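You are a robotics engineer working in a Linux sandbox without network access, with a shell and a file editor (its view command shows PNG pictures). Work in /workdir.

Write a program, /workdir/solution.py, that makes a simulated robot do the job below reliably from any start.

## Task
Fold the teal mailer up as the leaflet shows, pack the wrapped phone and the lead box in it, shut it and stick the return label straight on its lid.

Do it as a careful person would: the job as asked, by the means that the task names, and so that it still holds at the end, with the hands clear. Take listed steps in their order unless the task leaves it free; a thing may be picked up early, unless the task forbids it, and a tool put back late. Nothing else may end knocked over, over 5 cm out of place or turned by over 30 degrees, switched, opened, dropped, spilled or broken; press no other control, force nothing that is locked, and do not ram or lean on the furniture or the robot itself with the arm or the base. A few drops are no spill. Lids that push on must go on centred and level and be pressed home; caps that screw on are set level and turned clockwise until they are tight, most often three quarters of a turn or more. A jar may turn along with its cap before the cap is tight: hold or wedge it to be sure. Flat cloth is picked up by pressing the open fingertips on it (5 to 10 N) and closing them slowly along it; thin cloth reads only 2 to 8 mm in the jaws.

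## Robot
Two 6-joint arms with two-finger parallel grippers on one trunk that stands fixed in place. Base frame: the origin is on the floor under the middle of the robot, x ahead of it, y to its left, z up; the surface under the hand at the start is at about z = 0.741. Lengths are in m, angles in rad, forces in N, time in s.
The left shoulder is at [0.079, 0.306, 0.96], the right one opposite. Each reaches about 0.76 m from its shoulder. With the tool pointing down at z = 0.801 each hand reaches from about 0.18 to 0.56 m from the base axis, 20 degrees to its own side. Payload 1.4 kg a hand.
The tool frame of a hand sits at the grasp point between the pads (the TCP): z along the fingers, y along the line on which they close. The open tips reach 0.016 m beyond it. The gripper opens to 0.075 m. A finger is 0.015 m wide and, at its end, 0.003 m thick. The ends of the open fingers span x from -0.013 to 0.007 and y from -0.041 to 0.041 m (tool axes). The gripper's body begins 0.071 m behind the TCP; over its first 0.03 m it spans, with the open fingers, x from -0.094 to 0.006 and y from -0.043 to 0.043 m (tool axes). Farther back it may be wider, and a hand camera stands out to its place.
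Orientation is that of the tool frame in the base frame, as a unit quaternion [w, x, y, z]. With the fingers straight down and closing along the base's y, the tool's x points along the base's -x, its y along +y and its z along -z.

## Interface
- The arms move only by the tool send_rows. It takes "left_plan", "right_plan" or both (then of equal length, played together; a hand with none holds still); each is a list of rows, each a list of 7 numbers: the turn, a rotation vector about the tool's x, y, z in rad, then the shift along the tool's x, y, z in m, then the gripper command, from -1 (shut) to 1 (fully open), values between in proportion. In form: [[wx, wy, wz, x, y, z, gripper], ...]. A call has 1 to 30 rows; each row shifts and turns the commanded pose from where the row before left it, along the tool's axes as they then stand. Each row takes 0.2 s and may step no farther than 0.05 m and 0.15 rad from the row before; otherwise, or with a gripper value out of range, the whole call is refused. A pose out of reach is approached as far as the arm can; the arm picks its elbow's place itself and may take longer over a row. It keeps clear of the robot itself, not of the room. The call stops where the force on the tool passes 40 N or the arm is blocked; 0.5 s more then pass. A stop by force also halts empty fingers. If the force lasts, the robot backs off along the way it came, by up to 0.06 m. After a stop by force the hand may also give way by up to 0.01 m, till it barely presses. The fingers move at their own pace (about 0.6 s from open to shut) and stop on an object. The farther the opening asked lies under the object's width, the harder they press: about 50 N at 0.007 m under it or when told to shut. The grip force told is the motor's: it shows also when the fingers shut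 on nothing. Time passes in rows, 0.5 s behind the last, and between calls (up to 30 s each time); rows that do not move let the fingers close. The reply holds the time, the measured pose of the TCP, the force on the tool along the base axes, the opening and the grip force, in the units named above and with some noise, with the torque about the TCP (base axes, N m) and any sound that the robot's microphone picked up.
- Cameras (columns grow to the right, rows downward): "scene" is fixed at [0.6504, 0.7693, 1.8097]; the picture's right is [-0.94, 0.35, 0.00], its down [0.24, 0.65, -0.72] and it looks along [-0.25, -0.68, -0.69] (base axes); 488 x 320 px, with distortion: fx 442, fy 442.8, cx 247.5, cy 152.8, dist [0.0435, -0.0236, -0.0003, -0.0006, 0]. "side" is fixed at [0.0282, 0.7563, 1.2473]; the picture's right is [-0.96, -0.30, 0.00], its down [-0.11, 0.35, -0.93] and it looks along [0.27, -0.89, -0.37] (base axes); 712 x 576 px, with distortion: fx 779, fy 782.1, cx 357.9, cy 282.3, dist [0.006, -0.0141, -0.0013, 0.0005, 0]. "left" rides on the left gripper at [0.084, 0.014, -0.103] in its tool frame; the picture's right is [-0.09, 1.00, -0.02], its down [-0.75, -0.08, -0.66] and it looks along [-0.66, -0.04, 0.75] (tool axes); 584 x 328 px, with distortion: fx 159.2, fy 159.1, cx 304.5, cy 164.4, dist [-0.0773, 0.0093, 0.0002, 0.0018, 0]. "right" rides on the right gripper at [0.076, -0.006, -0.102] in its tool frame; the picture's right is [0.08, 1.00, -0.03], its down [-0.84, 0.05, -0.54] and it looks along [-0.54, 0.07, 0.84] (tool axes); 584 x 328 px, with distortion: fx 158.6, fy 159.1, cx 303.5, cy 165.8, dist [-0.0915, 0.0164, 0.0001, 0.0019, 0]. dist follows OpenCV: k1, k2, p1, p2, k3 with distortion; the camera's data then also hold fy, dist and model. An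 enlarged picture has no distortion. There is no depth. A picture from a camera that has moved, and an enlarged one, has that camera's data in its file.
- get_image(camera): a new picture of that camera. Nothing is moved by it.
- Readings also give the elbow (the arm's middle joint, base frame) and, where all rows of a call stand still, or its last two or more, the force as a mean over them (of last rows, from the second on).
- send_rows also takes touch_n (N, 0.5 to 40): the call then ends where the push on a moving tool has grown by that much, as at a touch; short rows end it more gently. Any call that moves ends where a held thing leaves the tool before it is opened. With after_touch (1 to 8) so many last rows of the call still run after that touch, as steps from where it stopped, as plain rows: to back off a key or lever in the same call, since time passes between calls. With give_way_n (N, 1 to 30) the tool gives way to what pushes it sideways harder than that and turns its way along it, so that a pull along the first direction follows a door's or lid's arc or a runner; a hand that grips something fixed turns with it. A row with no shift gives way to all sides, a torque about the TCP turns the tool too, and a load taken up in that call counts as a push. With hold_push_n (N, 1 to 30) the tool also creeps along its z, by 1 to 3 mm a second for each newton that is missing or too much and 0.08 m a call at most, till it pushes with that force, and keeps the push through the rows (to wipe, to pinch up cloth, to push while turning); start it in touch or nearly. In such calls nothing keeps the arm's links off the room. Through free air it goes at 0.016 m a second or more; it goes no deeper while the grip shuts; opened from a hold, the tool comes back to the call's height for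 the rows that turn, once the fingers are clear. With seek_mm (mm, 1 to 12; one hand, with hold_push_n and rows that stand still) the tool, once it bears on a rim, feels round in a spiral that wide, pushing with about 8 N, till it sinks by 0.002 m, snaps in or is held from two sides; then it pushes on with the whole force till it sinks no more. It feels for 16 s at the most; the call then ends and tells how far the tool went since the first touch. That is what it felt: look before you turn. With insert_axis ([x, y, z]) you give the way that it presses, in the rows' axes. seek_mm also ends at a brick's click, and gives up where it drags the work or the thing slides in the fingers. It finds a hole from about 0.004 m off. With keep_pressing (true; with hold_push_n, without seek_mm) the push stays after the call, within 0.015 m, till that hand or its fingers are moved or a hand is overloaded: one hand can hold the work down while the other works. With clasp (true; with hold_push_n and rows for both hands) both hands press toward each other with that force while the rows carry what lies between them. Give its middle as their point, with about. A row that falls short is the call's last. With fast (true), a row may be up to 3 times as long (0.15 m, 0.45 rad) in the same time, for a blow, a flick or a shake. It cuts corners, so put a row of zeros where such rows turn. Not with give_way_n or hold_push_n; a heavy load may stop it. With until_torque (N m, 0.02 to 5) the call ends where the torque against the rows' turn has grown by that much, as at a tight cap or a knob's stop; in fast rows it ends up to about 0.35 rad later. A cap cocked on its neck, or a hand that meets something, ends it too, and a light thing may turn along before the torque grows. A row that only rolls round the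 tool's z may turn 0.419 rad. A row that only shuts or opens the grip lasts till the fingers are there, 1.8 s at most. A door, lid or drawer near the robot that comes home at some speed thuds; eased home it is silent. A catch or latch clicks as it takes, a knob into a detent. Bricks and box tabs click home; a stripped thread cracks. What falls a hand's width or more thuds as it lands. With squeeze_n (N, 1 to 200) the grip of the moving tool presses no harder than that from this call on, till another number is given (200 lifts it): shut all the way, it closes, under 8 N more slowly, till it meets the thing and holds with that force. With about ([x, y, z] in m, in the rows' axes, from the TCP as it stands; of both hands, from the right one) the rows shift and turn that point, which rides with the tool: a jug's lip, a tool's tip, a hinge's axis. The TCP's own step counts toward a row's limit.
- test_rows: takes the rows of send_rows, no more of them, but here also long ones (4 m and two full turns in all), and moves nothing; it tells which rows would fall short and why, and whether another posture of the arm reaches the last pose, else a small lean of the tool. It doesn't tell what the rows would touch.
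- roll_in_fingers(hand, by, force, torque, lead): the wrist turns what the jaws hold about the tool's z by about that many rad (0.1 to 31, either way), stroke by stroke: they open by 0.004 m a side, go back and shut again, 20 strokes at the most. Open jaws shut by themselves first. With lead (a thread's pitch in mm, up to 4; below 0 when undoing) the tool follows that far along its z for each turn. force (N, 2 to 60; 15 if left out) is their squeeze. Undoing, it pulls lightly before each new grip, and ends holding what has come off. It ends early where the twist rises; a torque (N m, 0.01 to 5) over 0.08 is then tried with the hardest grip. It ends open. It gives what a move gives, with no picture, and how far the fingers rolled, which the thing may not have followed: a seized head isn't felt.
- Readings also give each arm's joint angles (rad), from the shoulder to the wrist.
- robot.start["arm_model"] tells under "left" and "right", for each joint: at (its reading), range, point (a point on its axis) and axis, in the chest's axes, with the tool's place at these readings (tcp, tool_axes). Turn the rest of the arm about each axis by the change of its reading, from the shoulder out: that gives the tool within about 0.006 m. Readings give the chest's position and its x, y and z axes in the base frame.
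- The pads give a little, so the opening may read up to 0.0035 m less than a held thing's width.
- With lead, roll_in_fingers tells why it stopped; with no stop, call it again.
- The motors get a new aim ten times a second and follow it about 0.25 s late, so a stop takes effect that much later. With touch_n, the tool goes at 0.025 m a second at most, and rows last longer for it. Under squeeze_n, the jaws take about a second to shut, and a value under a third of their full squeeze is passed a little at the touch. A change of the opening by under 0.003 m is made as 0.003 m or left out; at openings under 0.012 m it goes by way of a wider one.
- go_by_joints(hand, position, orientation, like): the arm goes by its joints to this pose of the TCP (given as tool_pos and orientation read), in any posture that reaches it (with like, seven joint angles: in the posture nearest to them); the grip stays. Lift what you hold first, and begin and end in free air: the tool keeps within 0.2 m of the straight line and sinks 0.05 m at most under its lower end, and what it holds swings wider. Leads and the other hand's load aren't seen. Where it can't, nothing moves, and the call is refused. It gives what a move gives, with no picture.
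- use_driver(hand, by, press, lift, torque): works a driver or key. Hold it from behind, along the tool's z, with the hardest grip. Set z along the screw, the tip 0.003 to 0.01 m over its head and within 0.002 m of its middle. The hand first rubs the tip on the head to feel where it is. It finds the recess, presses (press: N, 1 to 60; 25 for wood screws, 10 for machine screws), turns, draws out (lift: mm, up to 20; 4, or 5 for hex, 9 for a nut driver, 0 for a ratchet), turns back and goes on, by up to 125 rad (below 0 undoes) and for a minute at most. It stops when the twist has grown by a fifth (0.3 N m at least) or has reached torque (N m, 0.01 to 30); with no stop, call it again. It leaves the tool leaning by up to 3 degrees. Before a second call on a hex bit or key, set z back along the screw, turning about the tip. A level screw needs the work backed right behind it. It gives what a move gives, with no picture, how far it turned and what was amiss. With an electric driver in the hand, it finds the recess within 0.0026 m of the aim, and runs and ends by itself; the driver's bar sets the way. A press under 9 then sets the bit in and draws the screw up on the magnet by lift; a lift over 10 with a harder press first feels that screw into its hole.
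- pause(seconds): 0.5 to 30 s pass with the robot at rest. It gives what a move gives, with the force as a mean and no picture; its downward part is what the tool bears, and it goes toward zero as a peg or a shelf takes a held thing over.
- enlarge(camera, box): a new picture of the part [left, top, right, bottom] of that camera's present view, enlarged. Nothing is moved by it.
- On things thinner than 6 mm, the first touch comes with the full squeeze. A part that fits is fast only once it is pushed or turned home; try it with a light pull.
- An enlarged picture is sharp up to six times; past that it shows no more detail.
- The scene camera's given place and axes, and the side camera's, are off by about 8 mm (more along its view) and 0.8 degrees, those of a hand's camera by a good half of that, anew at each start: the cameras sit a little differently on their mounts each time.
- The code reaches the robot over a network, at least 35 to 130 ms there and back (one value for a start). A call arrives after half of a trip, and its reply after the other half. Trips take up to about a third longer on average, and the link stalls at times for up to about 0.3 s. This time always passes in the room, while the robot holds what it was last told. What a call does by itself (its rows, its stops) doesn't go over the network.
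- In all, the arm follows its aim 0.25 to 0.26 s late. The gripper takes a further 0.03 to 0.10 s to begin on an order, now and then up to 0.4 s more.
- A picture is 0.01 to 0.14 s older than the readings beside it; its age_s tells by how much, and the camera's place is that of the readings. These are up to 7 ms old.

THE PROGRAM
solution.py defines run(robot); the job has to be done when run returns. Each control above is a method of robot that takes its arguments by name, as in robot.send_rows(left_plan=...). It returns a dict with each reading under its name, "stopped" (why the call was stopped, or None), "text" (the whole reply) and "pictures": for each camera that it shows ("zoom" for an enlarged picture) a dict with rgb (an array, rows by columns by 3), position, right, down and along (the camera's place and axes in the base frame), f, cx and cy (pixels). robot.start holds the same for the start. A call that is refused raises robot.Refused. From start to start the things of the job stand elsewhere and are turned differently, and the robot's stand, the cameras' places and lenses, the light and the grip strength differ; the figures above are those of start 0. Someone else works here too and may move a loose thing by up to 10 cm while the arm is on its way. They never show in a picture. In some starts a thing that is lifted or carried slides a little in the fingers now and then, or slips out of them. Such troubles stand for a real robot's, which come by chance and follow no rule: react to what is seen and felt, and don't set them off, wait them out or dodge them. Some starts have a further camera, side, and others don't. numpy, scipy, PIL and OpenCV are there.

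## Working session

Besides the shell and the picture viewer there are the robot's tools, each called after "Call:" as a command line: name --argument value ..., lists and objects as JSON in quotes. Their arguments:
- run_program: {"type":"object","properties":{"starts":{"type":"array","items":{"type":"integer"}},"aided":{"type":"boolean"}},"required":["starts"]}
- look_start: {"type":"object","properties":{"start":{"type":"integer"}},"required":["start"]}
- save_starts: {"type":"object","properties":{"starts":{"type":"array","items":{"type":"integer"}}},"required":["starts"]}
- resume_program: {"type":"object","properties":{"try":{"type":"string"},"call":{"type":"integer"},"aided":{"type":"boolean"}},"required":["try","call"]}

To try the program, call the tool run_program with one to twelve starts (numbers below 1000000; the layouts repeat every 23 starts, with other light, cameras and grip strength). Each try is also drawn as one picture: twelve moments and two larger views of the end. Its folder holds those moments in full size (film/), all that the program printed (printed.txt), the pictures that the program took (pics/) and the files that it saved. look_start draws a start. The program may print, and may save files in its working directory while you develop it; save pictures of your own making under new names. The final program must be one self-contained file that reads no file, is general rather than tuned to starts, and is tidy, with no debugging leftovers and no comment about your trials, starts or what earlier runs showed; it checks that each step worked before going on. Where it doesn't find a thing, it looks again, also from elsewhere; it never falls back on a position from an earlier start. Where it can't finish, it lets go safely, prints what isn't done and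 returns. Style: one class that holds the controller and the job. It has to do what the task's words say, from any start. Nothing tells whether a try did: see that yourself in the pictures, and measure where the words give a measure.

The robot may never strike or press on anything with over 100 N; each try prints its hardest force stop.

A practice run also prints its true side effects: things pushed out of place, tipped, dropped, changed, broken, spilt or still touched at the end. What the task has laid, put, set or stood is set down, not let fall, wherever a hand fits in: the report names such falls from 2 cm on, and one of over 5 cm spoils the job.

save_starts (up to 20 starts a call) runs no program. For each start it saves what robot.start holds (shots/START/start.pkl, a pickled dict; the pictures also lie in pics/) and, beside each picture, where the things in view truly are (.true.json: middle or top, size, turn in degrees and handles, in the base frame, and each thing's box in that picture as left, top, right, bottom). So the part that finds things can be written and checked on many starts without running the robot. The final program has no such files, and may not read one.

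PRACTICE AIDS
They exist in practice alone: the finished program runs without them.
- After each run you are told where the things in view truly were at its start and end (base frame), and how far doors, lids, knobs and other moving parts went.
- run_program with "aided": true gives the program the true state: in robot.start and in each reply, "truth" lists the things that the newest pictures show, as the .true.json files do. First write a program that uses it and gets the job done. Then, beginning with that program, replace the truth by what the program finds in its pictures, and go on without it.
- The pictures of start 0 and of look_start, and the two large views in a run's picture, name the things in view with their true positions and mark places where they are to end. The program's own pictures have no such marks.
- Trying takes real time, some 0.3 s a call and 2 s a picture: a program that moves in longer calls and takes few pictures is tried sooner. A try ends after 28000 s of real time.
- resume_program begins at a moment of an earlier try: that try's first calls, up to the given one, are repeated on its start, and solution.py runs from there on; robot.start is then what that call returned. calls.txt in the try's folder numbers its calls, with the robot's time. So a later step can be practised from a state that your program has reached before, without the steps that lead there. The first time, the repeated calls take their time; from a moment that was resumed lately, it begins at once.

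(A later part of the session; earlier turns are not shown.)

```bash
cd /workdir/src; cat c_see.py
```

```text
    # ------------------------------------------------------------ sight

    @staticmethod
    def camera_pose(picture):
        return pose(1e3 * np.array(picture["position"]), squared([picture[k] for k in ("right", "down", "along")]))

    def eye(self, hand):
        arm = self.arms[hand]
        return self.tip(hand) @ arm.mount @ twist(arm.errors[4])

    def view(self, hand, points=None, corner=None):
        """An undistorted picture from a hand's camera, enlarged to hold the given points or one corner."""
        f, centre, size = self.arms[hand].lens
        middle, half = size / 2, size / 2
        if corner is not None:
            middle, half = size * (0.5 + 0.24 * np.array(corner)), 0.26 * size
        if points is not None:
            seen = apply(inv(self.eye(hand)), points)
            pixels = np.clip(f * seen[:, :2] / np.maximum(seen[:, 2:], 10) + centre, 0, size)
            half = size * np.clip(((np.ptp(pixels, axis=0) / 2 + 12) / size).max(), 0.1, 0.5)
            middle = np.clip((pixels.min(0) + pixels.max(0)) / 2, half, size - half)
        box = np.round(np.r_[middle - half, middle + half]).astype(int).tolist()
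        picture = self.robot.enlarge(camera=hand, box=box)["pictures"]["zoom"]
        rgb = cv2.GaussianBlur(picture["rgb"].astype(np.float32), (0, 0), 0.7)
        return View(self.eye(hand), picture["f"], np.array([picture["cx"], picture["cy"]]), rgb, *self.find_teal(rgb))

    @staticmethod
    def find_teal(rgb):
        """How teal each pixel is, and its vote for being card: 1, -1, or 0 where it is too dark to tell."""
        hue = np.log((rgb[..., 1:].mean(2) + 8) / (rgb[..., 0] + 8))
        card = hue > 0.55 * np.median(np.r_[0.5, hue[hue > 0.25]])
        dark = rgb[..., 1] < 0.8 * np.median(np.r_[80, rgb[card, 1]])
        return rgb @ np.float32([-1.25, 0.5, 0.5]), np.float32(np.where(card, 1, dark - 1.0))

    @staticmethod
    def project(view, points):
        seen = apply(inv(view.pose), points)
        return view.f * seen[..., :2] / np.maximum(seen[..., 2:], 1) + view.centre

    @staticmethod
    def sample(image, pixels, outside=np.nan):
        """An image's values at an array of pixels."""
        grid = np.float32(pixels).reshape(-1, pixels.shape[-2], 2)
        values = cv2.remap(image, grid, None, cv2.INTER_LINEAR, borderValue=(outside,) * 3)
        return values.reshape(pixels.shape[:-1] + image.shape[2:])

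    def outline(self, names=NAMES, box=None, folds=None):
        """Points along the edges of some of the mailer's panels."""
        chosen = np.isin(EDGES.panel, [NAMES.index(name) for name in names])
        frames = ((self.box if box is None else box) @ panel_frames(self.folds if folds is None else folds))
        frames = frames[EDGES.panel[chosen]]
        return np.einsum("nij,nj->ni", frames[:, :3, :3], EDGES.place[chosen]) + frames[:, :3, 3]

    def visible_edges(self, view, box, folds):
        """The edge points that a view should show: places, pixels, outward normals there, panels."""
        frames = box @ panel_frames(folds)
        back = inv(frames)
        eyes = (back @ view.pose[:, 3])[:, :3]
        face = np.sign(eyes[EDGES.panel, 2])
        bent = np.array([folds[name] for name in NAMES])[EDGES.hinge] > 35
        broad = abs(eyes[EDGES.panel, 2]) > 0.15 * norm(eyes[EDGES.panel] - EDGES.place, axis=1)
        keep = broad & ((EDGES.hinge == 0) | bent & (face < 0))
        panel = EDGES.panel[keep]
        axes = frames[panel, :3, :3]
        place, tangent, outward = (np.einsum("nij,nj->ni", axes, vectors[keep])
                                   for vectors in (EDGES.place, EDGES.tangent, EDGES.outward))
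        place += frames[panel, :3, 3] + CARD * face[keep, None] * axes[:, :, 2]
        local = place @ back[:, :3, :3].transpose(0, 2, 1) + back[:, None, :3, 3]
        share = eyes[:, None, 2] / (eyes[:, None, 2] - local[..., 2] + 1e-9)
        pierced = panel_at(eyes[:, None] + share[..., None] * (local - eyes[:, None]))
        hidden = ((share > 0) & (share < 0.997) & (pierced == np.arange(len(NAMES))[:, None])).any(0)
        pixel = self.project(view, place)
        normal = (self.project(view, place + tangent) - pixel)[:, ::-1] * (1, -1)
        normal *= np.sign(((self.project(view, place + outward) - pixel) * normal).sum(1))[:, None]
        normal /= norm(normal, axis=1)[:, None] + 1e-9
        keep = ~hidden & (pixel > 3).all(1) & (pixel < np.array(view.teal.shape[::-1]) - 4).all(1)
        return place[keep], pixel[keep], normal[keep], panel[keep]

    def edge_strength(self, view, pixel, normal, reach):
        """How much the picture looks like a teal panel's edge at offsets along the normals."""
        offsets = np.arange(-reach - 2, reach + 2.01, 0.5)
        line = pixel[:, None] + offsets[:, None] * normal[:, None]
        aside = normal[:, None, ::-1] * (1.5, -1.5)
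        teal = sum(self.sample(view.teal, line + k * aside) for k in (-1, 0, 1)) / 3
        inside = teal[:, :-8]
        drop = (teal[:, 2:-6] + teal[:, 3:-5] - teal[:, 5:-3] - teal[:, 6:-2]) / 2
        strength = np.nan_to_num(np.maximum(drop, -0.5 * drop))
        return offsets[4:-4], strength, np.nan_to_num(inside)

    def fit(self, views, box, folds, hinges=(), slack=(15, 15, 1, 0.002, 0.002, 0.1), reaches=(16, 10, 6, 4, 3)):
        """Pull the mailer's pose and some of its folds onto the edges in the views."""
        spread = np.r_[slack, [10] * len(hinges)]
        total, folds = np.zeros(len(spread)), dict(folds)
        result = SimpleNamespace(box=box, folds=folds, count=0, share=0, information=None)
        for reach in reaches:
            matches = [self.match_edges(view, box, folds, hinges, reach) for view in views]
            slope, miss, found = (np.concatenate(part) for part in zip(*matches))
            if found.sum() < 15:
                return result
            step = np.zeros(len(spread))
            for width in (1, 0.5, 0.25, 0.2):
                weight = found / (1 + ((miss - slope @ step) / (width * reach)) ** 2) ** 2
                information = slope.T @ (slope * weight[:, None])
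                step = np.linalg.solve(information + np.diag(spread ** -2.0),
                                       slope.T @ (weight * miss) - total / spread ** 2)
            total += step
            box = box @ twist(step)
            for name, change in zip(hinges, step[6:]):
                folds[name] += change
        close = found & (abs(miss - slope @ step) < 1.5)
        return SimpleNamespace(box=box, folds=folds, count=close.sum(), share=close.mean(), information=information)

    def match_edges(self, view, box, folds, hinges, reach):
        """For each visible edge point: its pixel's rates of change, the offset of its edge, whether one was found."""
        place, pixel, normal, panel = self.visible_edges(view, box, folds)
        if not len(place):
            return np.zeros((0, 6 + len(hinges))), np.zeros(0), np.zeros(0, bool)
        offsets, strength, inside = self.edge_strength(view, pixel, normal, reach)
        peak = (strength[:, 1:-1] >= strength[:, :-2]) & (strength[:, 1:-1] > strength[:, 2:])
        contrast = (strength / (abs(inside) + 15) * (inside > 6))[:, 1:-1] * peak
        best = (np.minimum(contrast, 0.3) * (1 - 0.5 * abs(offsets[1:-1]) / reach)).argmax(1)
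        rows = np.arange(len(best))
        before, top, after = (strength[rows, best + k] for k in range(3))
        miss = offsets[best + 1] + np.clip(0.25 * (before - after) / np.minimum(before - 2 * top + after, -1e-6), -1, 1)
        motions = [np.broadcast_to(axis, place.shape) for axis in box[:3, :3].T]
        motions += [np.cross(axis, place - box[:3, 3]) for axis in box[:3, :3].T]
        frames = box @ panel_frames(folds)
        for name in hinges:
            index, (_, hinge, outward, _) = NAMES.index(name), PANELS[name]
            axis = np.radians(frames[index, :3, :3] @ (outward[1], -outward[0], 0))
            motions.append(np.cross(axis, place - apply(frames[index], (*hinge, 0))) * CARRIES[index, panel, None])
        moved = self.project(view, place + 1e-4 * np.array(motions))
        return 1e4 * ((moved - pixel) * normal).sum(2).T, miss, contrast[rows, best] > 0.07

    def search(self, views, box, reach, turn):
        """The place near a pose where the mailer, folded as it is, best covers the teal in the views."""
        grid = np.array(list(product(np.arange(-205, 210, 15), np.arange(-110, 280, 15), [0])), float)
        grid = grid[panel_at(grid) < 255]
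        frames = panel_frames(self.folds)[panel_at(grid)]
        skin = np.einsum("nij,nj->ni", frames[:, :3, :3], grid) + frames[:, :3, 3]
        for _ in range(3):
            shifts = np.array(list(product(*[np.linspace(-reach, reach, 13)] * 2, [0])))
            options = []
            for angle in np.linspace(-turn, turn, 11):
                turned = box @ pose(axes=rz(angle))
                points = apply(turned, skin) + shifts[:, None]
                cover = sum(self.sample(view.vote, self.project(view, points), 0).mean(1) for view in views)
                options.append((cover.max(), pose(shifts[cover.argmax()]) @ turned))
            box = max(options, key=lambda option: option[0])[1]
            reach, turn = reach / 4, turn / 3.5
        return box

    def cover(self, views, box, folds):
        """The teal area within the mailer's outline in the views, less the area that is not teal."""
        frames, area = box @ panel_frames(folds), 0
        corners = [apply(frame, np.c_[panel.outline, np.zeros(len(panel.outline))])
                   for frame, panel in zip(frames, PANELS.values())]
        for view in views:
            shape = np.zeros(view.vote[::2, ::2].shape, np.float32)
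            for points in corners:
                cv2.fillPoly(shape, [np.int32(4 * self.project(view, points).clip(-3e3, 3e3))], 1, shift=3)
            area += (shape * view.vote[::2, ::2]).sum() * (2 * norm((view.pose - box)[:3, 3]) / view.f) ** 2
        return area

    def support(self, views, box, folds):
        """How well the views agree with a state of the mailer, by its outline and its edges."""
        score = self.cover(views, box, folds) / 1000
        for view in views:
            _, pixel, normal, _ = self.visible_edges(view, box, folds)
            if len(pixel):
                _, strength, inside = self.edge_strength(view, pixel, normal, 3)
                contrast = (strength / (abs(inside) + 15) * (inside > 6)).max(1)
                score += (np.minimum(contrast, 0.2) - 0.07 * abs(self.sample(view.vote, pixel, 0))).sum()
        return score

    def scan(self, views, state, name):
        """The fold of one hinge that the views support best."""
        angles = np.arange(-48, 140, 3.0)
        scores = [self.support(views, state.box, {**state.folds, name: angle}) for angle in angles]
        scores = np.convolve(scores, [0.25, 0.5, 0.25], "valid") - abs(angles[1:-1] - self.folds[name]) / 25
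        return angles[1 + scores.argmax()]

    def look(self, *names, hands=HANDS, or_else=()):
        """Find the mailer anew; the named hinges are searched over their range, and other folds are tried too."""
        points = np.vstack([self.outline(folds={**self.folds, **other})
                            for other in (dict.fromkeys(names, 0), dict.fromkeys(names, 90), *or_else)])
        return self.interpret([self.view(hand, points) for hand in hands], names, or_else)

    def interpret(self, views, names, or_else=()):
        def improve(best, boxes, folds, reaches=(16, 10, 6, 4, 3)):
            for box in boxes:
                state = self.fit(views, box, folds, free, reaches=reaches)
                state.merit = self.support(views, state.box, state.folds) + 150 * state.share
                best = state if best is None or state.merit > best.merit else best
            return best

        def around(box):
            return [box @ pose((u, v, 0)) for u, v in product((0, -11, 11), repeat=2)]

        loose = ("front wall", "back wall") if self.folds["right outer wall"] < 85 else ()
        free = [name for name in NAMES if name in names or name in loose and self.folds[name]]
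        found = improve(None, around(self.box), self.folds)
        if found.share < 0.55:
            found = improve(found, around(self.search(views, self.box, 110, 30)), self.folds)
        for other in or_else:
            found = improve(found, around(self.box), {**self.folds, **other})
        for name in names:
            found = improve(found, [found.box], {**found.folds, name: self.scan(views, found, name)}, (8, 5, 3))
        self.box, self.folds = self.level(found.box), found.folds
        return found

    def level(self, box):
        return pose((*box[:2, 3], self.box[2, 3]), rz(heading(box)))

    # ------------------------------------------------------------ calibration

    def sight_blank(self, hand, guess):
        """The flat blank's pose as one hand's camera sees it, with what is needed to calibrate by it."""
        view = self.view(hand, apply(guess, 1.25 * EDGES.place))
        slack = (50, 50, 50, 0.1, 0.1, 0.2)
        found = self.fit([view], guess, self.folds, slack=slack, reaches=(30, 20, 12, 8, 5, 3, 3))
        if found.share < 0.6:
            again = self.fit([view], self.search([view], guess, 130, 40), self.folds, slack=slack,
                             reaches=(30, 20, 12, 8, 5, 3, 3))
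            found = max(found, again, key=lambda result: result.count)
        if found.count < 100 or found.share < 0.45:
            return None
        joints = self.read_joints(hand)
        noise = 0.3 * inv(found.information) + np.diag([0.3] * 3 + [0.001] * 3) ** 2
        return SimpleNamespace(box=found.box, seen=inv(view.pose) @ found.box, joints=joints,
                               terms=self.error_terms(hand, joints, self.arms[hand].sense),
                               weight=np.linalg.cholesky(inv(noise)).T)

    def fit_errors(self, hand, sights):
        """The arm's errors and the blank's pose that explain the sights best, and each sight's misfit."""
        arm = self.arms[hand]

        def unpack(x):
            return x[:30].reshape(5, 6) * ERROR_SIZE, self.box @ twist(x[30:] * (50, 50, 50, 0.003, 0.003, 0.2))

        def misfits(x):
            errors, box = unpack(x)
            mount = arm.mount @ twist(errors[4])
            eyes = [self.chain(hand, s.joints + (errors[:4] * s.terms).sum(0))[0] @ mount for s in sights]
            return np.array([s.weight @ untwist(inv(eye @ s.seen) @ box) for eye, s in zip(eyes, sights)])

        x = np.zeros(36)
        for loss in ("linear", "soft_l1"):
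            x = least_squares(lambda x: np.r_[misfits(x).ravel(), x], x, loss=loss, f_scale=3, max_nfev=6).x
        return (*unpack(x), np.sqrt((misfits(x) ** 2).mean(1)))

    def tour(self, hand):
        """Sights of the blank from many postures of one arm."""
        sign, sights = SIDE[hand], []
        anchor = np.array([np.clip(self.box[0, 3], 320, 420), np.clip(self.box[1, 3], -80, 30), self.box[2, 3]])
        for u, v, w, out, back, roll in POSTURES:
            goal = pose(anchor + (v, -sign * u, w), rz(-90) @ ry(sign * out) @ rx(back) @ rz(sign * roll) @ DOWN)
            goal = min((pose((-nearer, 0, 0)) @ goal for nearer in range(0, 121, 20)),
                       key=lambda frame: max(8, self.shortfall(hand, frame)))
            self.move(hand, Aim(goal, 0), goal, speed=200)
            sight = self.sight_blank(hand, sights[-1].box if sights else self.box)
            sights += [sight] if sight else []
        self.park(hand)
        return sights

    def calibrate_arm(self, hand):
        """Learn an arm's errors; the blank's pose as this arm sees it, or None if the sights disagree."""
        sights = self.tour(hand)
        while len(sights) >= 9:
            errors, blank, misfit = self.fit_errors(hand, sights)
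            self.note("cal", hand, len(sights), misfit.round(1), blank[:3, 3], '%.1f' % heading(blank))
            if misfit.max() < 6:
                self.arms[hand].errors = errors
                self.arms[hand].goal = self.tip(hand, self.arms[hand].joints)
                return blank
            del sights[misfit.argmax()]
        return None

    def calibrate(self):
        """Find the blank, and make both arms agree on its place."""
        self.move_both({hand: [self.rest_pose(hand)] for hand in HANDS}, 200)
        for _ in range(3):
            self.box = self.search([self.view(hand) for hand in HANDS], self.box, 240, 70)
            left, right = blanks = [self.calibrate_arm(hand) for hand in HANDS]
            if left is not None and right is not None and norm((left - right)[:3, 3]) < 35:
                break
        else:
            raise Unfinished("the flat mailer could not be made out")
        middle = blend(left, right, 0.5)
        self.box = pose(middle[:3, 3], rz(heading(middle)))
        for (hand, arm), blank in zip(self.arms.items(), blanks):
            arm.base = self.box @ inv(blank)
            arm.goal = self.tip(hand, arm.joints)
```

```bash
cd /workdir/src; cat e_fold.py
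```

```text
    # ------------------------------------------------------------ folding

    def ready(self, *hands):
        """Bring hands to where they overlook the mailer, with the fingers out of the line of sight."""
        for hand in hands:
            self.fly(hand, self.at(hand, 205, max(-85, 260 - self.box[0, 3]), 140, 3,
                                   np.clip((self.box[0, 3] - 340) / 6, 0, 12)), 110)

    def drag(self, goal):
        """Slide the blank to a pose with a hand on each outer wall."""
        for _ in range(4):
            if norm((goal - self.box)[:2, 3]) < 10 and abs(wrap(heading(goal) - heading(self.box))) < 3.5:
                return
            shift, spots = goal @ inv(self.box), {}
            for hand in HANDS:
                options = [self.at(hand, 120, v, 1, 10, back, roll).pose
                           for v, roll, back in product((-10, 35, 85), (90, 60), (0, 10, 20, 30))
                           if v < 56 or not self.folds["back wall"]]
                spots[hand] = min(options, key=lambda spot: round(sum(
                    self.shortfall(hand, raised(frame, height)) for frame in (spot, shift @ spot) for height in (0, 50))))
                self.fly(hand, Aim(raised(spots[hand], 20), 0), 90)
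            self.move_both({hand: [spots[hand], Aim(spots[hand], 0, (0, 0, -3))] for hand in HANDS}, 40)
            ends = {hand: shift @ self.tip(hand) for hand in HANDS}
            aims = {hand: shift @ spots[hand] for hand in HANDS}
            for _ in range(3):
                self.move_both({hand: [Aim(aims[hand], 0, (0, 0, -3))] for hand in HANDS}, 40)
                aims = {hand: pose((ends[hand] - self.tip(hand))[:3, 3].clip(-15, 15) * (0.8, 0.8, 0)) @ aims[hand]
                        for hand in HANDS}
            self.move_both({hand: [shift @ spots[hand], raised(shift @ spots[hand], 90)] for hand in HANDS})
            self.box = goal
            self.look()
        if norm((goal - self.box)[:2, 3]) > 30 or abs(wrap(heading(goal) - heading(self.box))) > 10:
            raise Unfinished("the blank could not be slid to where both hands reach it")

    def hold(self, hand, u, v, out, back, roll, force, height=80):
        """Press the card onto the table with shut fingers, leaning back farther if the reach asks for it."""
        while back < 45 and self.box[0, 3] + v > 420 and self.shortfall(hand, self.at(hand, u, v, 40, out, back, roll).pose) > 1:
            back += 4
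        spot = self.at(hand, u, v, 2, out, back, roll).pose
        self.fly(hand, Aim(raised(spot, 20), 0), height)
        self.move(hand, spot, Aim(spot, 0, (0, 0, -force)), speed=40)

    def let_go(self, hand):
        spot = self.arms[hand].goal
        self.move(hand, spot, raised(spot, 20), speed=60)

    def bite(self, tilt, angle=32):
        """Turn the flat left wing up by its edge, which sticks to a pad that was seated on the table; the angle reached."""
        hand = "left"

        def pad(turn, beyond, above=0, force=0, press=0):
            reach, height = 82.5 + 50 * cos(turn) + beyond, 50 * sin(turn) + 6 * sin(tilt) + above
            return self.at(hand, reach, 174, height, 8 - 0.4 * turn, tilt, 0, 20, 1, (-force, 0, -press))

        self.fly(hand, pad(0, 6, 10), 30)
        self.settle(hand)
        self.move(hand, pad(0, 6, -1.5), pad(0, 6, -1.5, 0, 3), speed=18)
        self.move(hand, *[pad(0, -3, -1.5, force, 3) for force in (0, 2, 4, 6)], speed=18)
        for force in (8, 10, 12):
            if self.box[:3, 0] @ (self.tip(hand) - pad(0, 0).pose)[:3, 3] >= 0:
                break
            self.move(hand, pad(0, -3, -1.5, force, 3))
        self.move(hand, pad(0, -3, -1.5, 5, 4), pad(0, -3, -1.5, 5, 18), pad(0, -3, -1.5, 6, 18))
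        self.move(hand, pad(0, -3, 0, 6))
        seat, turn, reached = self.tip(hand)[2, 3], 0, 0
        while turn < angle + 10 and reached < angle - 3:
            turn += np.clip((angle - reached) / 3, 2, 8)
            self.move(hand, pad(turn, -3, 0, 6), speed=15)
            rise = np.degrees(np.arcsin(np.clip((self.tip(hand)[2, 3] - seat) / 46, 0, 1)))
            if norm((self.tip(hand) - pad(rise, -3).pose)[:2, 3]) > 12:
                break
            reached = rise
        self.move(hand, pad(turn, -3, 0, 3), pad(turn, 0), pad(turn / 2, 14, 12), pad(turn / 2, 24, 12), speed=40)
        self.shot(half=30, p=self.tip(hand)[:3, 3], save=False);self.note('bite',tilt,reached,'rest',self.ang('left lid wing'))
        return reached

    def scoop(self, tilt):
        """Catch the raised edge of the left wing with shut fingers, and roll them in under it."""
        hand, low = "left", 6 * sin(tilt) - 1

        def fingers(u, w, out, force=0, press=0):
            return self.at(hand, u, 174, low + w, out, tilt, push=(-force, 0, -press))

        self.move(hand, fingers(141, 12, 18), speed=60)
        self.settle(hand)
        self.move(hand, fingers(141, 0, 18), fingers(141, 0, 18, 0, 2),
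                  *[fingers(131, 0, 18, force, 2) for force in (0, 2, 4, 5)], speed=18)
        self.move(hand, fingers(129, 8, 26, 3), fingers(122, 13, 46), speed=18)
        self.move(hand, self.at(hand, 114, 172, 10, 60, 20), speed=30)
        self.shot(half=60, p=self.tip(hand)[:3, 3], save=False);self.where(hand, 'scoop')

    def overlap(self, touch, name, angle):
        """How far shut fingers would sink into a panel's outer face, were it folded by an angle, and that way."""
        index = NAMES.index(name)
        frame = self.box @ panel_frames({**self.folds, name: angle})[index]
        points = apply(inv(frame), self.bulk(Aim(touch, 0))[:2 * len(FINGER)])
        return CARD + points[panel_at(points) == index, 2].max(initial=-99), frame[:3, 2]

    def against(self, hand, name, angle, spot, lean):
        """An aim that lays the shut fingers on a panel's outer face, were it folded by an angle."""
        frame = self.box @ panel_frames({**self.folds, name: angle})[NAMES.index(name)]
        touch = pose(apply(frame, (SIDE[hand] * spot[0], spot[1], 0)), self.at(hand, 0, 0, 0, *lean).pose[:3, :3])
        depth, inward = self.overlap(touch, name, angle)
        touch = pose(-depth * inward) @ touch
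        return Aim(raised(touch, max(0, self.box[2, 3] + 6 - touch[2, 3])), 0)

    def crease(self, hand, name, finger, start, turn):
        """Fold a panel well over and hold it there, so that it springs back only to about square."""
        self.move(hand, *[finger(angle) for angle in np.linspace(start, turn, 8)], speed=50)
        aim = turn
        for _ in range(4):
            angles = np.arange(turn + 5, turn - 40, -1)
            felt = next((angle for angle in angles if self.overlap(self.tip(hand), name, angle)[0] > 0), turn - 40)
            if felt > turn - 2 or aim > turn + 28:
                break
            aim += min(1.3 * (turn - felt), 14)
            self.move(hand, finger(aim), speed=50)
        self.wait(3)
        self.shot(save=False);self.where(hand, 'over %.0f' % turn)

    def press_wall(self, hand, name, finger, start, force):
        """Fold a wall over till its ears bear on the sides, and press it on from there."""
        self.move(hand, *[finger(angle) for angle in np.linspace(start, 160, 7)], speed=50)
        push = self.box[:3, :3] @ (0, -0.55 * force * PANELS[name].outward[1], -force)
        self.move(hand, finger(160)._replace(push=push))
        self.wait(3)
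        self.shot(save=False);self.where(hand, 'pressed %.0f' % force)
        self.move(hand, finger(160), *[finger(angle) for angle in (135, 110, 85, 70)], speed=70)

    def raise_back_wall(self):
        """Get the left fingers under the lid by way of its wing, and sweep the back wall up."""
        hand = "left"
        tilt = next((tilt for tilt in range(0, 36, 3)
                     if self.shortfall(hand, self.at(hand, 100, 174, 30, -6, tilt).pose) < 0.5), 36)
        self.hold("right", 60, 175, 20, 15, 0, 16)
        self.fly(hand, self.at(hand, 130, 174, 40, 8, tilt, 0, 20), 70)
        if any(self.bite(tilt) > 20 for _ in range(3)):
            self.scoop(tilt)
            self.let_go("right")
            self.hold("right", -20, -34, 25, 10, 90, 12)
            path = [(70, 168, 9, 62, 20), (70, 155, 22, 69, 14), (70, 130, 42, 72, 6), (70, 105, 56, 72, 0),
                    (70, 80, 60, 72, 0), (70, 55, 52, 68, -2), (70, 25, 40, 64, -4), (70, 63, 48, 66, -2),
                    (70, 100, 30, 68, 3), (165, 100, 50, 55, 12)]
            self.move(hand, *[self.at(hand, *point) for point in path], speed=40)
        self.let_go("right")
        self.ready(*HANDS)
        self.folds.update({"back wall": 48, "left lid wing": 19})
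        self.look("back wall", "left lid wing")

    def crease_back_wall(self, force=11):
        hand = "left"

        def finger(angle):
            return self.against(hand, "back wall", angle, (68, np.interp(angle, (85, 160), (103, 110))), (np.interp(angle, (70, 130), (70, 60)), -3, 0))

        self.hold("right", -22, -92, 5, 38, 90, 12, 50)
        way_in = [self.at(hand, *point) for point in ((180, 60, 80, 40, 10), (165, 108, 42, 60, 10), (70, 105, 30, 62, 5))]
        self.move(hand, *way_in)
        self.move(hand, self.at(hand, 70, 88, 50, 68, 0), speed=50)
        self.press_wall(hand, "back wall", finger, 85, force)
        self.move(hand, *way_in[::-1])
        self.let_go("right")
        self.ready(*HANDS)
        self.folds.update({"back wall": 85, "left back ear": -10, "right back ear": -10})
        self.look("back wall")

    def turned(self, aim, point, axes):
        """An aim turned about a point of the mailer's frame."""
        return aim._replace(pose=self.box @ pose(point, axes) @ pose(np.negative(point)) @ inv(self.box) @ aim.pose)

    def on_wing(self, hand, u, w, out, gap, forward, fold=0):
        """An aim with a wing of the upright lid between the fingers, were the lid tilted forward and the wing folded."""
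        aim = self.turned(self.at(hand, u, 56, w, out, 0, 90, gap), (SIDE[hand] * 82.5, 56, 0), rz(-SIDE[hand] * fold))
        return self.turned(aim, (0, 56, 0), rx(forward))

    def raise_front_wall(self):
        """Tip the mailer by the lid's right wing, so that the left fingers get under the front wall."""
        hand, tilt = "left", self.folds["back wall"] - 87

        def wing(u, w, gap, forward=tilt):
            return self.on_wing("right", u, w, 45, gap, forward)

        def edge(angle, gap=0, radius=32):
            return self.turned(self.at(hand, 62, -56, radius, 10, 0, 90, gap), (0, -56, 0), rx(90 - angle))

        upright = wing(114, 126, 0, 6)
        self.move("right", wing(160, 150, 60), wing(114, 126, 60), wing(114, 126, 13))
        self.squeeze("right", 15)
        self.move("right", upright, self.turned(upright, (138, 0, 0), ry(12)), speed=40)
        self.fly(hand, self.at(hand, 62, -140, 22, 5, 30, 90, 60, -1), 90)
        self.move(hand, self.at(hand, 62, -92, 22, 5, 43, 90, 60, -1), speed=50)
        self.move_both({"right": [upright], hand: [self.at(hand, 62, -88, 23, 5, 43, 90, 30, -1)]}, speed=40)
        self.move(hand, self.at(hand, 62, -88, 21, 5, 43, 90, 13, -1), speed=20)
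        self.squeeze(hand, 25)
        self.move_both({"right": [wing(114, 126, 0)], hand: [edge(47)]}, speed=50)
        self.release("right", 60)
        self.move("right", wing(165, 150, 60), speed=70)
        self.move(hand, *[edge(angle) for angle in (65, 85, 105)], speed=50)
        self.move(hand, *[edge(angle) for angle in (85, 65)], speed=50)
        self.release(hand, 30)
        self.move(hand, edge(65, 30, 80), self.at(hand, 90, -120, 90, 30, 20, 90))
        self.ready(*HANDS)
        self.folds["front wall"] = 50
        self.look("front wall")

    def crease_front_wall(self):
        hand = "left"

        def finger(angle):
            return self.against(hand, "front wall", angle, (68, -np.interp(angle, (45, 90), (106, 100))), (42, 20, 90))

        self.hold("right", 0, 22, 42, 10, 90, 12, 100)
        start = 38
        self.move(hand, self.at(hand, 90, -125, 90, 42, 20, 90), self.at(hand, 68, -125, 35, 42, 20, 90), finger(start))
        self.press_wall(hand, "front wall", finger, start, 1)
        self.let_go("right")
        self.ready(*HANDS)
        self.folds["front wall"] = 85
        self.look("front wall", "left front ear", "right front ear")

    def fold_ear(self, hand, end, turn=148):
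        """Sweep an ear inward, low down and with the very fingertips, so that its wall stays up."""
        name, sign = f"{hand} {end} ear", 1 if end == "back" else -1
        # Along the ear's turn: its angle, the finger's place on the flat blank, and its lean out and back.
        course = np.transpose({"back": [(-15, 129, 82, 50, 26), (50, 129, 70, 50, 26), (90, 129, 68, 48, 28), (140, 129, 67, 30, 38)],
                               "front": [(-15, 131, 72, 48, 24), (50, 130, 68, 52, 20), (90, 129, 68, 53, 16), (140, 129, 67, 52, 15)]}[end])

        def finger(angle):
            u, v, out, back = (np.interp(angle, course[0], values) for values in course[1:])
            return self.against(hand, name, angle, (u, sign * v), (out, back, 0))

        def beside(aim, outward, upward):
            return Aim(pose(self.box[:3, :3] @ (outward * SIDE[hand], 0, upward)) @ aim.pose, 0)

        start = self.folds[name] - 15
        self.move(hand, beside(finger(start), 35, 40), finger(start))
        self.crease(hand, name, finger, start, turn)
        self.move(hand, *[finger(angle) for angle in np.linspace(turn, 60, 5)[1:]], speed=60)
        self.move(hand, beside(finger(60), 45, 40))
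        self.folds[name] = 0.57 * turn

    def wall_grip(self, hand, gap=0, press=0, height=4):
        """An aim with the front wall between the fingers, one of which stands on the base."""
        return self.at(hand, 47, -56 - gap / 12, height, 28, 1.5, 90, gap, push=(0, 0, -press))

    def take_front_wall(self, hand):
        self.fly(hand, self.wall_grip(hand, 40, height=25), 80)
        self.move(hand, self.wall_grip(hand, 13, height=6), speed=50)
        self.settle(hand)
        self.squeeze(hand, 3)
        self.move(hand, self.wall_grip(hand), self.wall_grip(hand, press=8), speed=20)
        self.squeeze(hand, 30)
        self.folds["front wall"] = 88

    def leave_front_wall(self, hand):
        self.move(hand, self.arms[hand].goal)
        self.release(hand, 24)
        self.move(hand, raised(self.arms[hand].goal, 80))

    def flatten_wing(self, hand):
        """Bend a wing back to where it is out of the way of the ear and the side."""
        tilt, fold = self.folds["back wall"] - 87, self.folds[hand + " lid wing"]
        self.move(hand, self.on_wing(hand, 160, 140, 40, 60, tilt), self.on_wing(hand, 118, 120, 33, 60, tilt),
                  self.on_wing(hand, 118, 120, 33, 13, tilt, fold / 2))
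        self.squeeze(hand, 15)
        self.move(hand, *[self.on_wing(hand, 118, 120, 33, 0, 12, angle) for angle in (0, -16, -32)], speed=40)
        self.wait(2)
        self.move(hand, self.on_wing(hand, 118, 120, 33, 0, 0), speed=40)
        self.release(hand, 60)
        self.move(hand, self.on_wing(hand, 165, 140, 40, 60, 0), speed=70)
        self.ready(hand)
        self.folds[hand + " lid wing"] = 0
        self.look(hands=[hand])

    def fold_ears(self, hand):
        self.take_front_wall(OTHER[hand])
        self.look(hands=[hand])
        if self.folds[hand + " lid wing"] > 5:
            self.flatten_wing(hand)
        for end in ("back", "front"):
            if self.folds[f"{hand} {end} ear"] < 62:
                self.fold_ear(hand, end)
        self.leave_front_wall(OTHER[hand])
        self.ready(*HANDS)
        self.look(f"{hand} back ear", f"{hand} front ear")

    def straddle(self, hand, outer, bend):
        """The inner finger on a side's inner wall, and the outer finger behind its outer wall, at these folds."""
        out = np.interp(outer + bend, (90, 135, 180, 265), (48, 40, 28, 0))
        u = 91 + 58 * cos(outer) + 40 * cos(outer + bend) - 6 * sin(bend / 2) ** 2
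        w = 58 * sin(outer) + 40 * sin(outer + bend) + 3 * sin(bend)
        upto = min(outer, 90)
        gap = min((95 + 58 * cos(upto) - u) / cos(out), ((95 - u) * sin(upto) + w * cos(upto)) / sin(upto + out))
        return self.at(hand, u, -8, w, out, min(40, 12 + (outer + bend) / 7), 0, np.clip(gap, 14 * (bend > 20), OPEN), -1)

    def side_grip(self, hand, press=0, tip=0, v=9, w=7, gap=0):
        """An aim with a side's two ears between the fingers, which stand on the card; tipped to that side."""
        aim = self.at(hand, 89, v, w, 0, 35, 0, gap, push=(0, 0, -press))
        return self.turned(aim, (SIDE[hand] * 91, 0, 0), ry(SIDE[hand] * tip))

    def right_back_wall(self, hand):
        """Draw the back wall upright again by its ear."""
        def ear(angle, gap=0, press=0, w=32):
            return self.turned(self.side_grip(hand, press, v=21, w=w, gap=gap), (0, 56, 0), rx(angle - 90))

        self.take_front_wall(OTHER[hand])
        self.look(hands=[hand])
        start = self.folds["back wall"]
        self.fly(hand, ear(start, 34, w=65), 100)
        self.move(hand, ear(start, 34), ear(start, 13), speed=50)
        self.squeeze(hand, 10)
        self.move(hand, ear(84, press=3), ear(94, press=6), speed=20)
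        self.see(hand, 'drawn')
        self.move(hand, ear(90))
        self.leave_side(hand)
        self.leave_front_wall(OTHER[hand])
        self.ready(*HANDS)
        self.folds["back wall"] = 84
        self.look()

    def take_side(self, hand):
        """Pinch both ears of a side, and bear down on the base.

        The ears sink with the fingers. The opposite side rolls home only if that leaves their walls just short of square.
        """
        loose = not self.folds[hand + " outer wall"]
        height = 13 if loose else 9
        self.fly(hand, self.side_grip(hand, v=-10, w=80, gap=34), 100)
        self.move(hand, self.side_grip(hand, w=height, gap=34), speed=50)
        for _ in range(6):
            self.move(hand, self.side_grip(hand, w=height, gap=13), speed=50)
            self.settle(hand, 0.8)
            self.where(hand, 'set %.1f' % height)
            self.squeeze(hand, 15)
            self.move(hand, self.side_grip(hand, 10), speed=20)
            self.folds.update({"front wall": 88, "back wall": 88})
            self.look(hands=[OTHER[hand]])
            low, high = sorted(self.folds[end + " wall"] for end in ("front", "back"))
            if not loose or low > 84 and high < 89.5:
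                return
            height += np.clip(87 - high, -3, 0) if high >= 89.5 else np.clip(87 - low, 0, 3)
            self.move(hand, self.side_grip(hand))
            self.release(hand, 13)
        raise Unfinished("the front and back walls could not be held square")

    def leave_side(self, hand):
        self.move(hand, self.arms[hand].goal)
        self.release(hand, 30)
        self.move(hand, self.side_grip(hand, v=-10, w=80, gap=30))

    def fold_side(self, hand):
        """Roll a side over its ears and home, while the other hand holds the opposite side."""
        other = OTHER[hand]
        parts = [f"{hand} {part}" for part in ("outer wall", "wall top", "inner wall", "front ear", "back ear")]
        if self.folds["back wall"] < 82 and not self.folds[other + " outer wall"]:
            self.right_back_wall(other)
        self.take_side(other)
        if self.folds[parts[0]]:
            sprung = self.straddle(hand, 45, 85)
            self.fly(hand, Aim(raised(sprung.pose, 30), OPEN), 130)
            self.move(hand, sprung, self.straddle(hand, 70, 90), self.straddle(hand, 92, 90), speed=35)
        else:
            self.move(other, self.side_grip(other, 1, 11), speed=30)
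            self.fly(hand, self.at(hand, 222, -8, 30, 35, 15, 0), 110)
            self.move(hand, self.at(hand, 186, -8, 18, 45, 15, 0), speed=50)
            self.move(other, self.side_grip(other, 1), self.side_grip(other, 10), speed=30)
            self.move(hand, *[self.straddle(hand, outer, 14) for outer in (25, 40, 55, 70, 80)], speed=35)
            self.move(hand, *[self.straddle(hand, 92, bend) for bend in (15, 35, 55, 75, 90)], speed=35)
        self.see(hand, 'bent', -1)
        self.lock_side(hand)
        self.leave_side(other)
        self.ready(*HANDS)
        self.folds.update(dict.fromkeys(parts, 90))
        self.look(or_else=[dict(zip(parts, angles)) for angles in ((50, 31, 72), (0, 0, 0))])

    def lock_side(self, hand):
        """Pinch a side's inner wall to its outer wall, and pull it down till its tabs click."""
        def pinch(w, gap=0, press=0):
            return self.at(hand, 91, -2, w, 0, 38, 0, gap, push=(0, 0, -press))

        clicks = self.clicks
        self.move(hand, *[self.straddle(hand, 90, bend)._replace(push=(0, 0, -2)) for bend in (112, 135, 155)], speed=35)
        self.move(hand, pinch(26, 13), speed=20)
        for force in (6, 14, 30):
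            self.squeeze(hand, force)
            self.wait(1)
            if self.opening(hand) < 8:
                self.move(hand, pinch(18, press=9 + force / 2), speed=10)
                self.see(hand, 'down')
                self.move(hand, pinch(18))
            if self.clicks >= clicks + 2:
                break
        self.release(hand, 13)
        self.move(hand, pinch(22, 50))
        self.fly(hand, self.at(hand, 100, -40, 100, 10, 30, 0, 60), 90)

    def fold_wing(self, hand):
        """Sweep a wing round with one finger, and pinch it toward the lid with the other behind that."""
        def finger(angle, radius=38, gap=None):
            depth = radius * sin(angle)
            gap = gap or max(14, depth + 10)
            aim = self.at(hand, 86 + radius * cos(angle), 58 - min(depth, gap), 112, 52, 0, 90, gap, -1)
            return self.turned(aim, (0, 56, 58), rx(5))

        self.take_front_wall(OTHER[hand])
        self.move(hand, self.at(hand, 165, 20, 120, 45, 5, 90, 14), self.at(hand, 160, 80, 110, 52, 0, 90, 14))
        self.move(hand, finger(-35, 48), *map(finger, (0, 20, 40, 65, 90, 110, 130)), finger(140, 42, 13), speed=35)
        self.see(hand, 'wing', -1)
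        self.wait(3)
        self.move(hand, finger(140, 42, 50), finger(90, 50, 70), finger(45, 75, 70), speed=50)
        self.move(hand, self.at(hand, 165, 20, 120, 45, 5, 90, 50))
        self.leave_front_wall(OTHER[hand])
        self.ready(*HANDS)
        self.folds[hand + " lid wing"] = 90
        self.look("lid", hand + " lid wing")

    def on_tuck(self, lid, tuck, radius, back, gap, finger=0, push=(0, 0, 0)):
        """An aim for the left hand on the tuck flap, were the lid and the flap folded by these angles."""
        v = 56 - 110 * sin(lid) - radius * sin(lid + tuck)
        w = 58 + 110 * cos(lid) + radius * cos(lid + tuck)
        return self.turned(self.at("left", 15, v, w, 30, 0, 90, gap, finger, push), (0, v, w), rx(back))

    def crease_tuck(self):
        """Pinch the tuck flap and bend it over while bearing down, so that the mailer stays put."""
        hand = "left"

        def pinch(lid, tuck, gap=0, radius=25, push=(0, 0, 0)):
            return self.on_tuck(lid, tuck, radius, lid + tuck, gap, 0, push)

        lid = self.folds["lid"] + self.folds["back wall"] - 90
        self.fly(hand, pinch(lid, 0, 50, 70), 240)
        self.move(hand, pinch(lid, 0, 50), pinch(lid, 0, 13), speed=60)
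        self.squeeze(hand, 30)
        self.move(hand, pinch(-2, 0, push=(0, 0, -8)), pinch(-6, 25, push=(0, 1.5, -8)), pinch(-9, 50, push=(0, 1.5, -8)), speed=40)
        self.move(hand, pinch(-12, 80, push=(0, 1.5, -8)), pinch(-14, 104, push=(0, 1.5, -8)), speed=40)
        self.wait(2)
        self.see(hand, '100')
        self.move(hand, pinch(-7, 85, push=(0, 1, -6)), pinch(0, 60), speed=40)
        self.release(hand, 30)
        self.move(hand, pinch(0, 60, 30, 75))
        self.ready(hand)
        self.folds["tuck flap"] = 60
        self.look("lid", "tuck flap")

    def shut_lid(self):
        """Pinch the tuck flap toward the lid, swing both down, let the flap go inside the front wall and press it home."""
        hand = "left"

        def wedge(lid, tuck, back, spare=0, force=2):
            return self.on_tuck(lid, tuck, 37, back, (37 * sin(tuck) + 1.5) / cos(back - lid) + spare, -1, (0, 0, -force))

        lid, tuck = self.folds["lid"] + self.folds["back wall"] - 90, self.folds["tuck flap"]
        self.fly(hand, wedge(lid, tuck - 25, 0, 25, 0), 220)
        self.settle(hand)
        self.move(hand, wedge(lid, tuck, 0, 12, 1), wedge(8, 85, -3, 5, 2), wedge(16, 95, -6, 2, 2), speed=30)
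        self.move(hand, wedge(24, 108, -8), *[wedge(lid, 119, lid - 33) for lid in (32, 42, 54)], speed=30)
        self.move(hand, *[wedge(lid, 119, lid - 33) for lid in (62, 69)], speed=30)
        self.see(hand, 'l74', 1)

        def press(w, back, gap, force=0):
            return self.turned(self.at(hand, 15, -15, w, 30, 0, 90, gap, 1, (0, 0, -force)), (0, -15, w), rx(back))

        self.move(hand, press(79, 22, 42, 2), press(77, 0, 48, 2), press(76, 0, 70, 2), speed=30)
        self.move(hand, press(60, 0, 70, 2), press(58, 0, 70, 6), speed=20)
        self.see(hand, 'press', 1)
        self.let_go(hand)
        self.ready(hand)
        self.wait(3)
        self.folds.update({"lid": 91, "tuck flap": 88})
        self.peek('free')
        self.look("lid", or_else=[{"lid": lid, "tuck flap": 65} for lid in (30, 50)])
```

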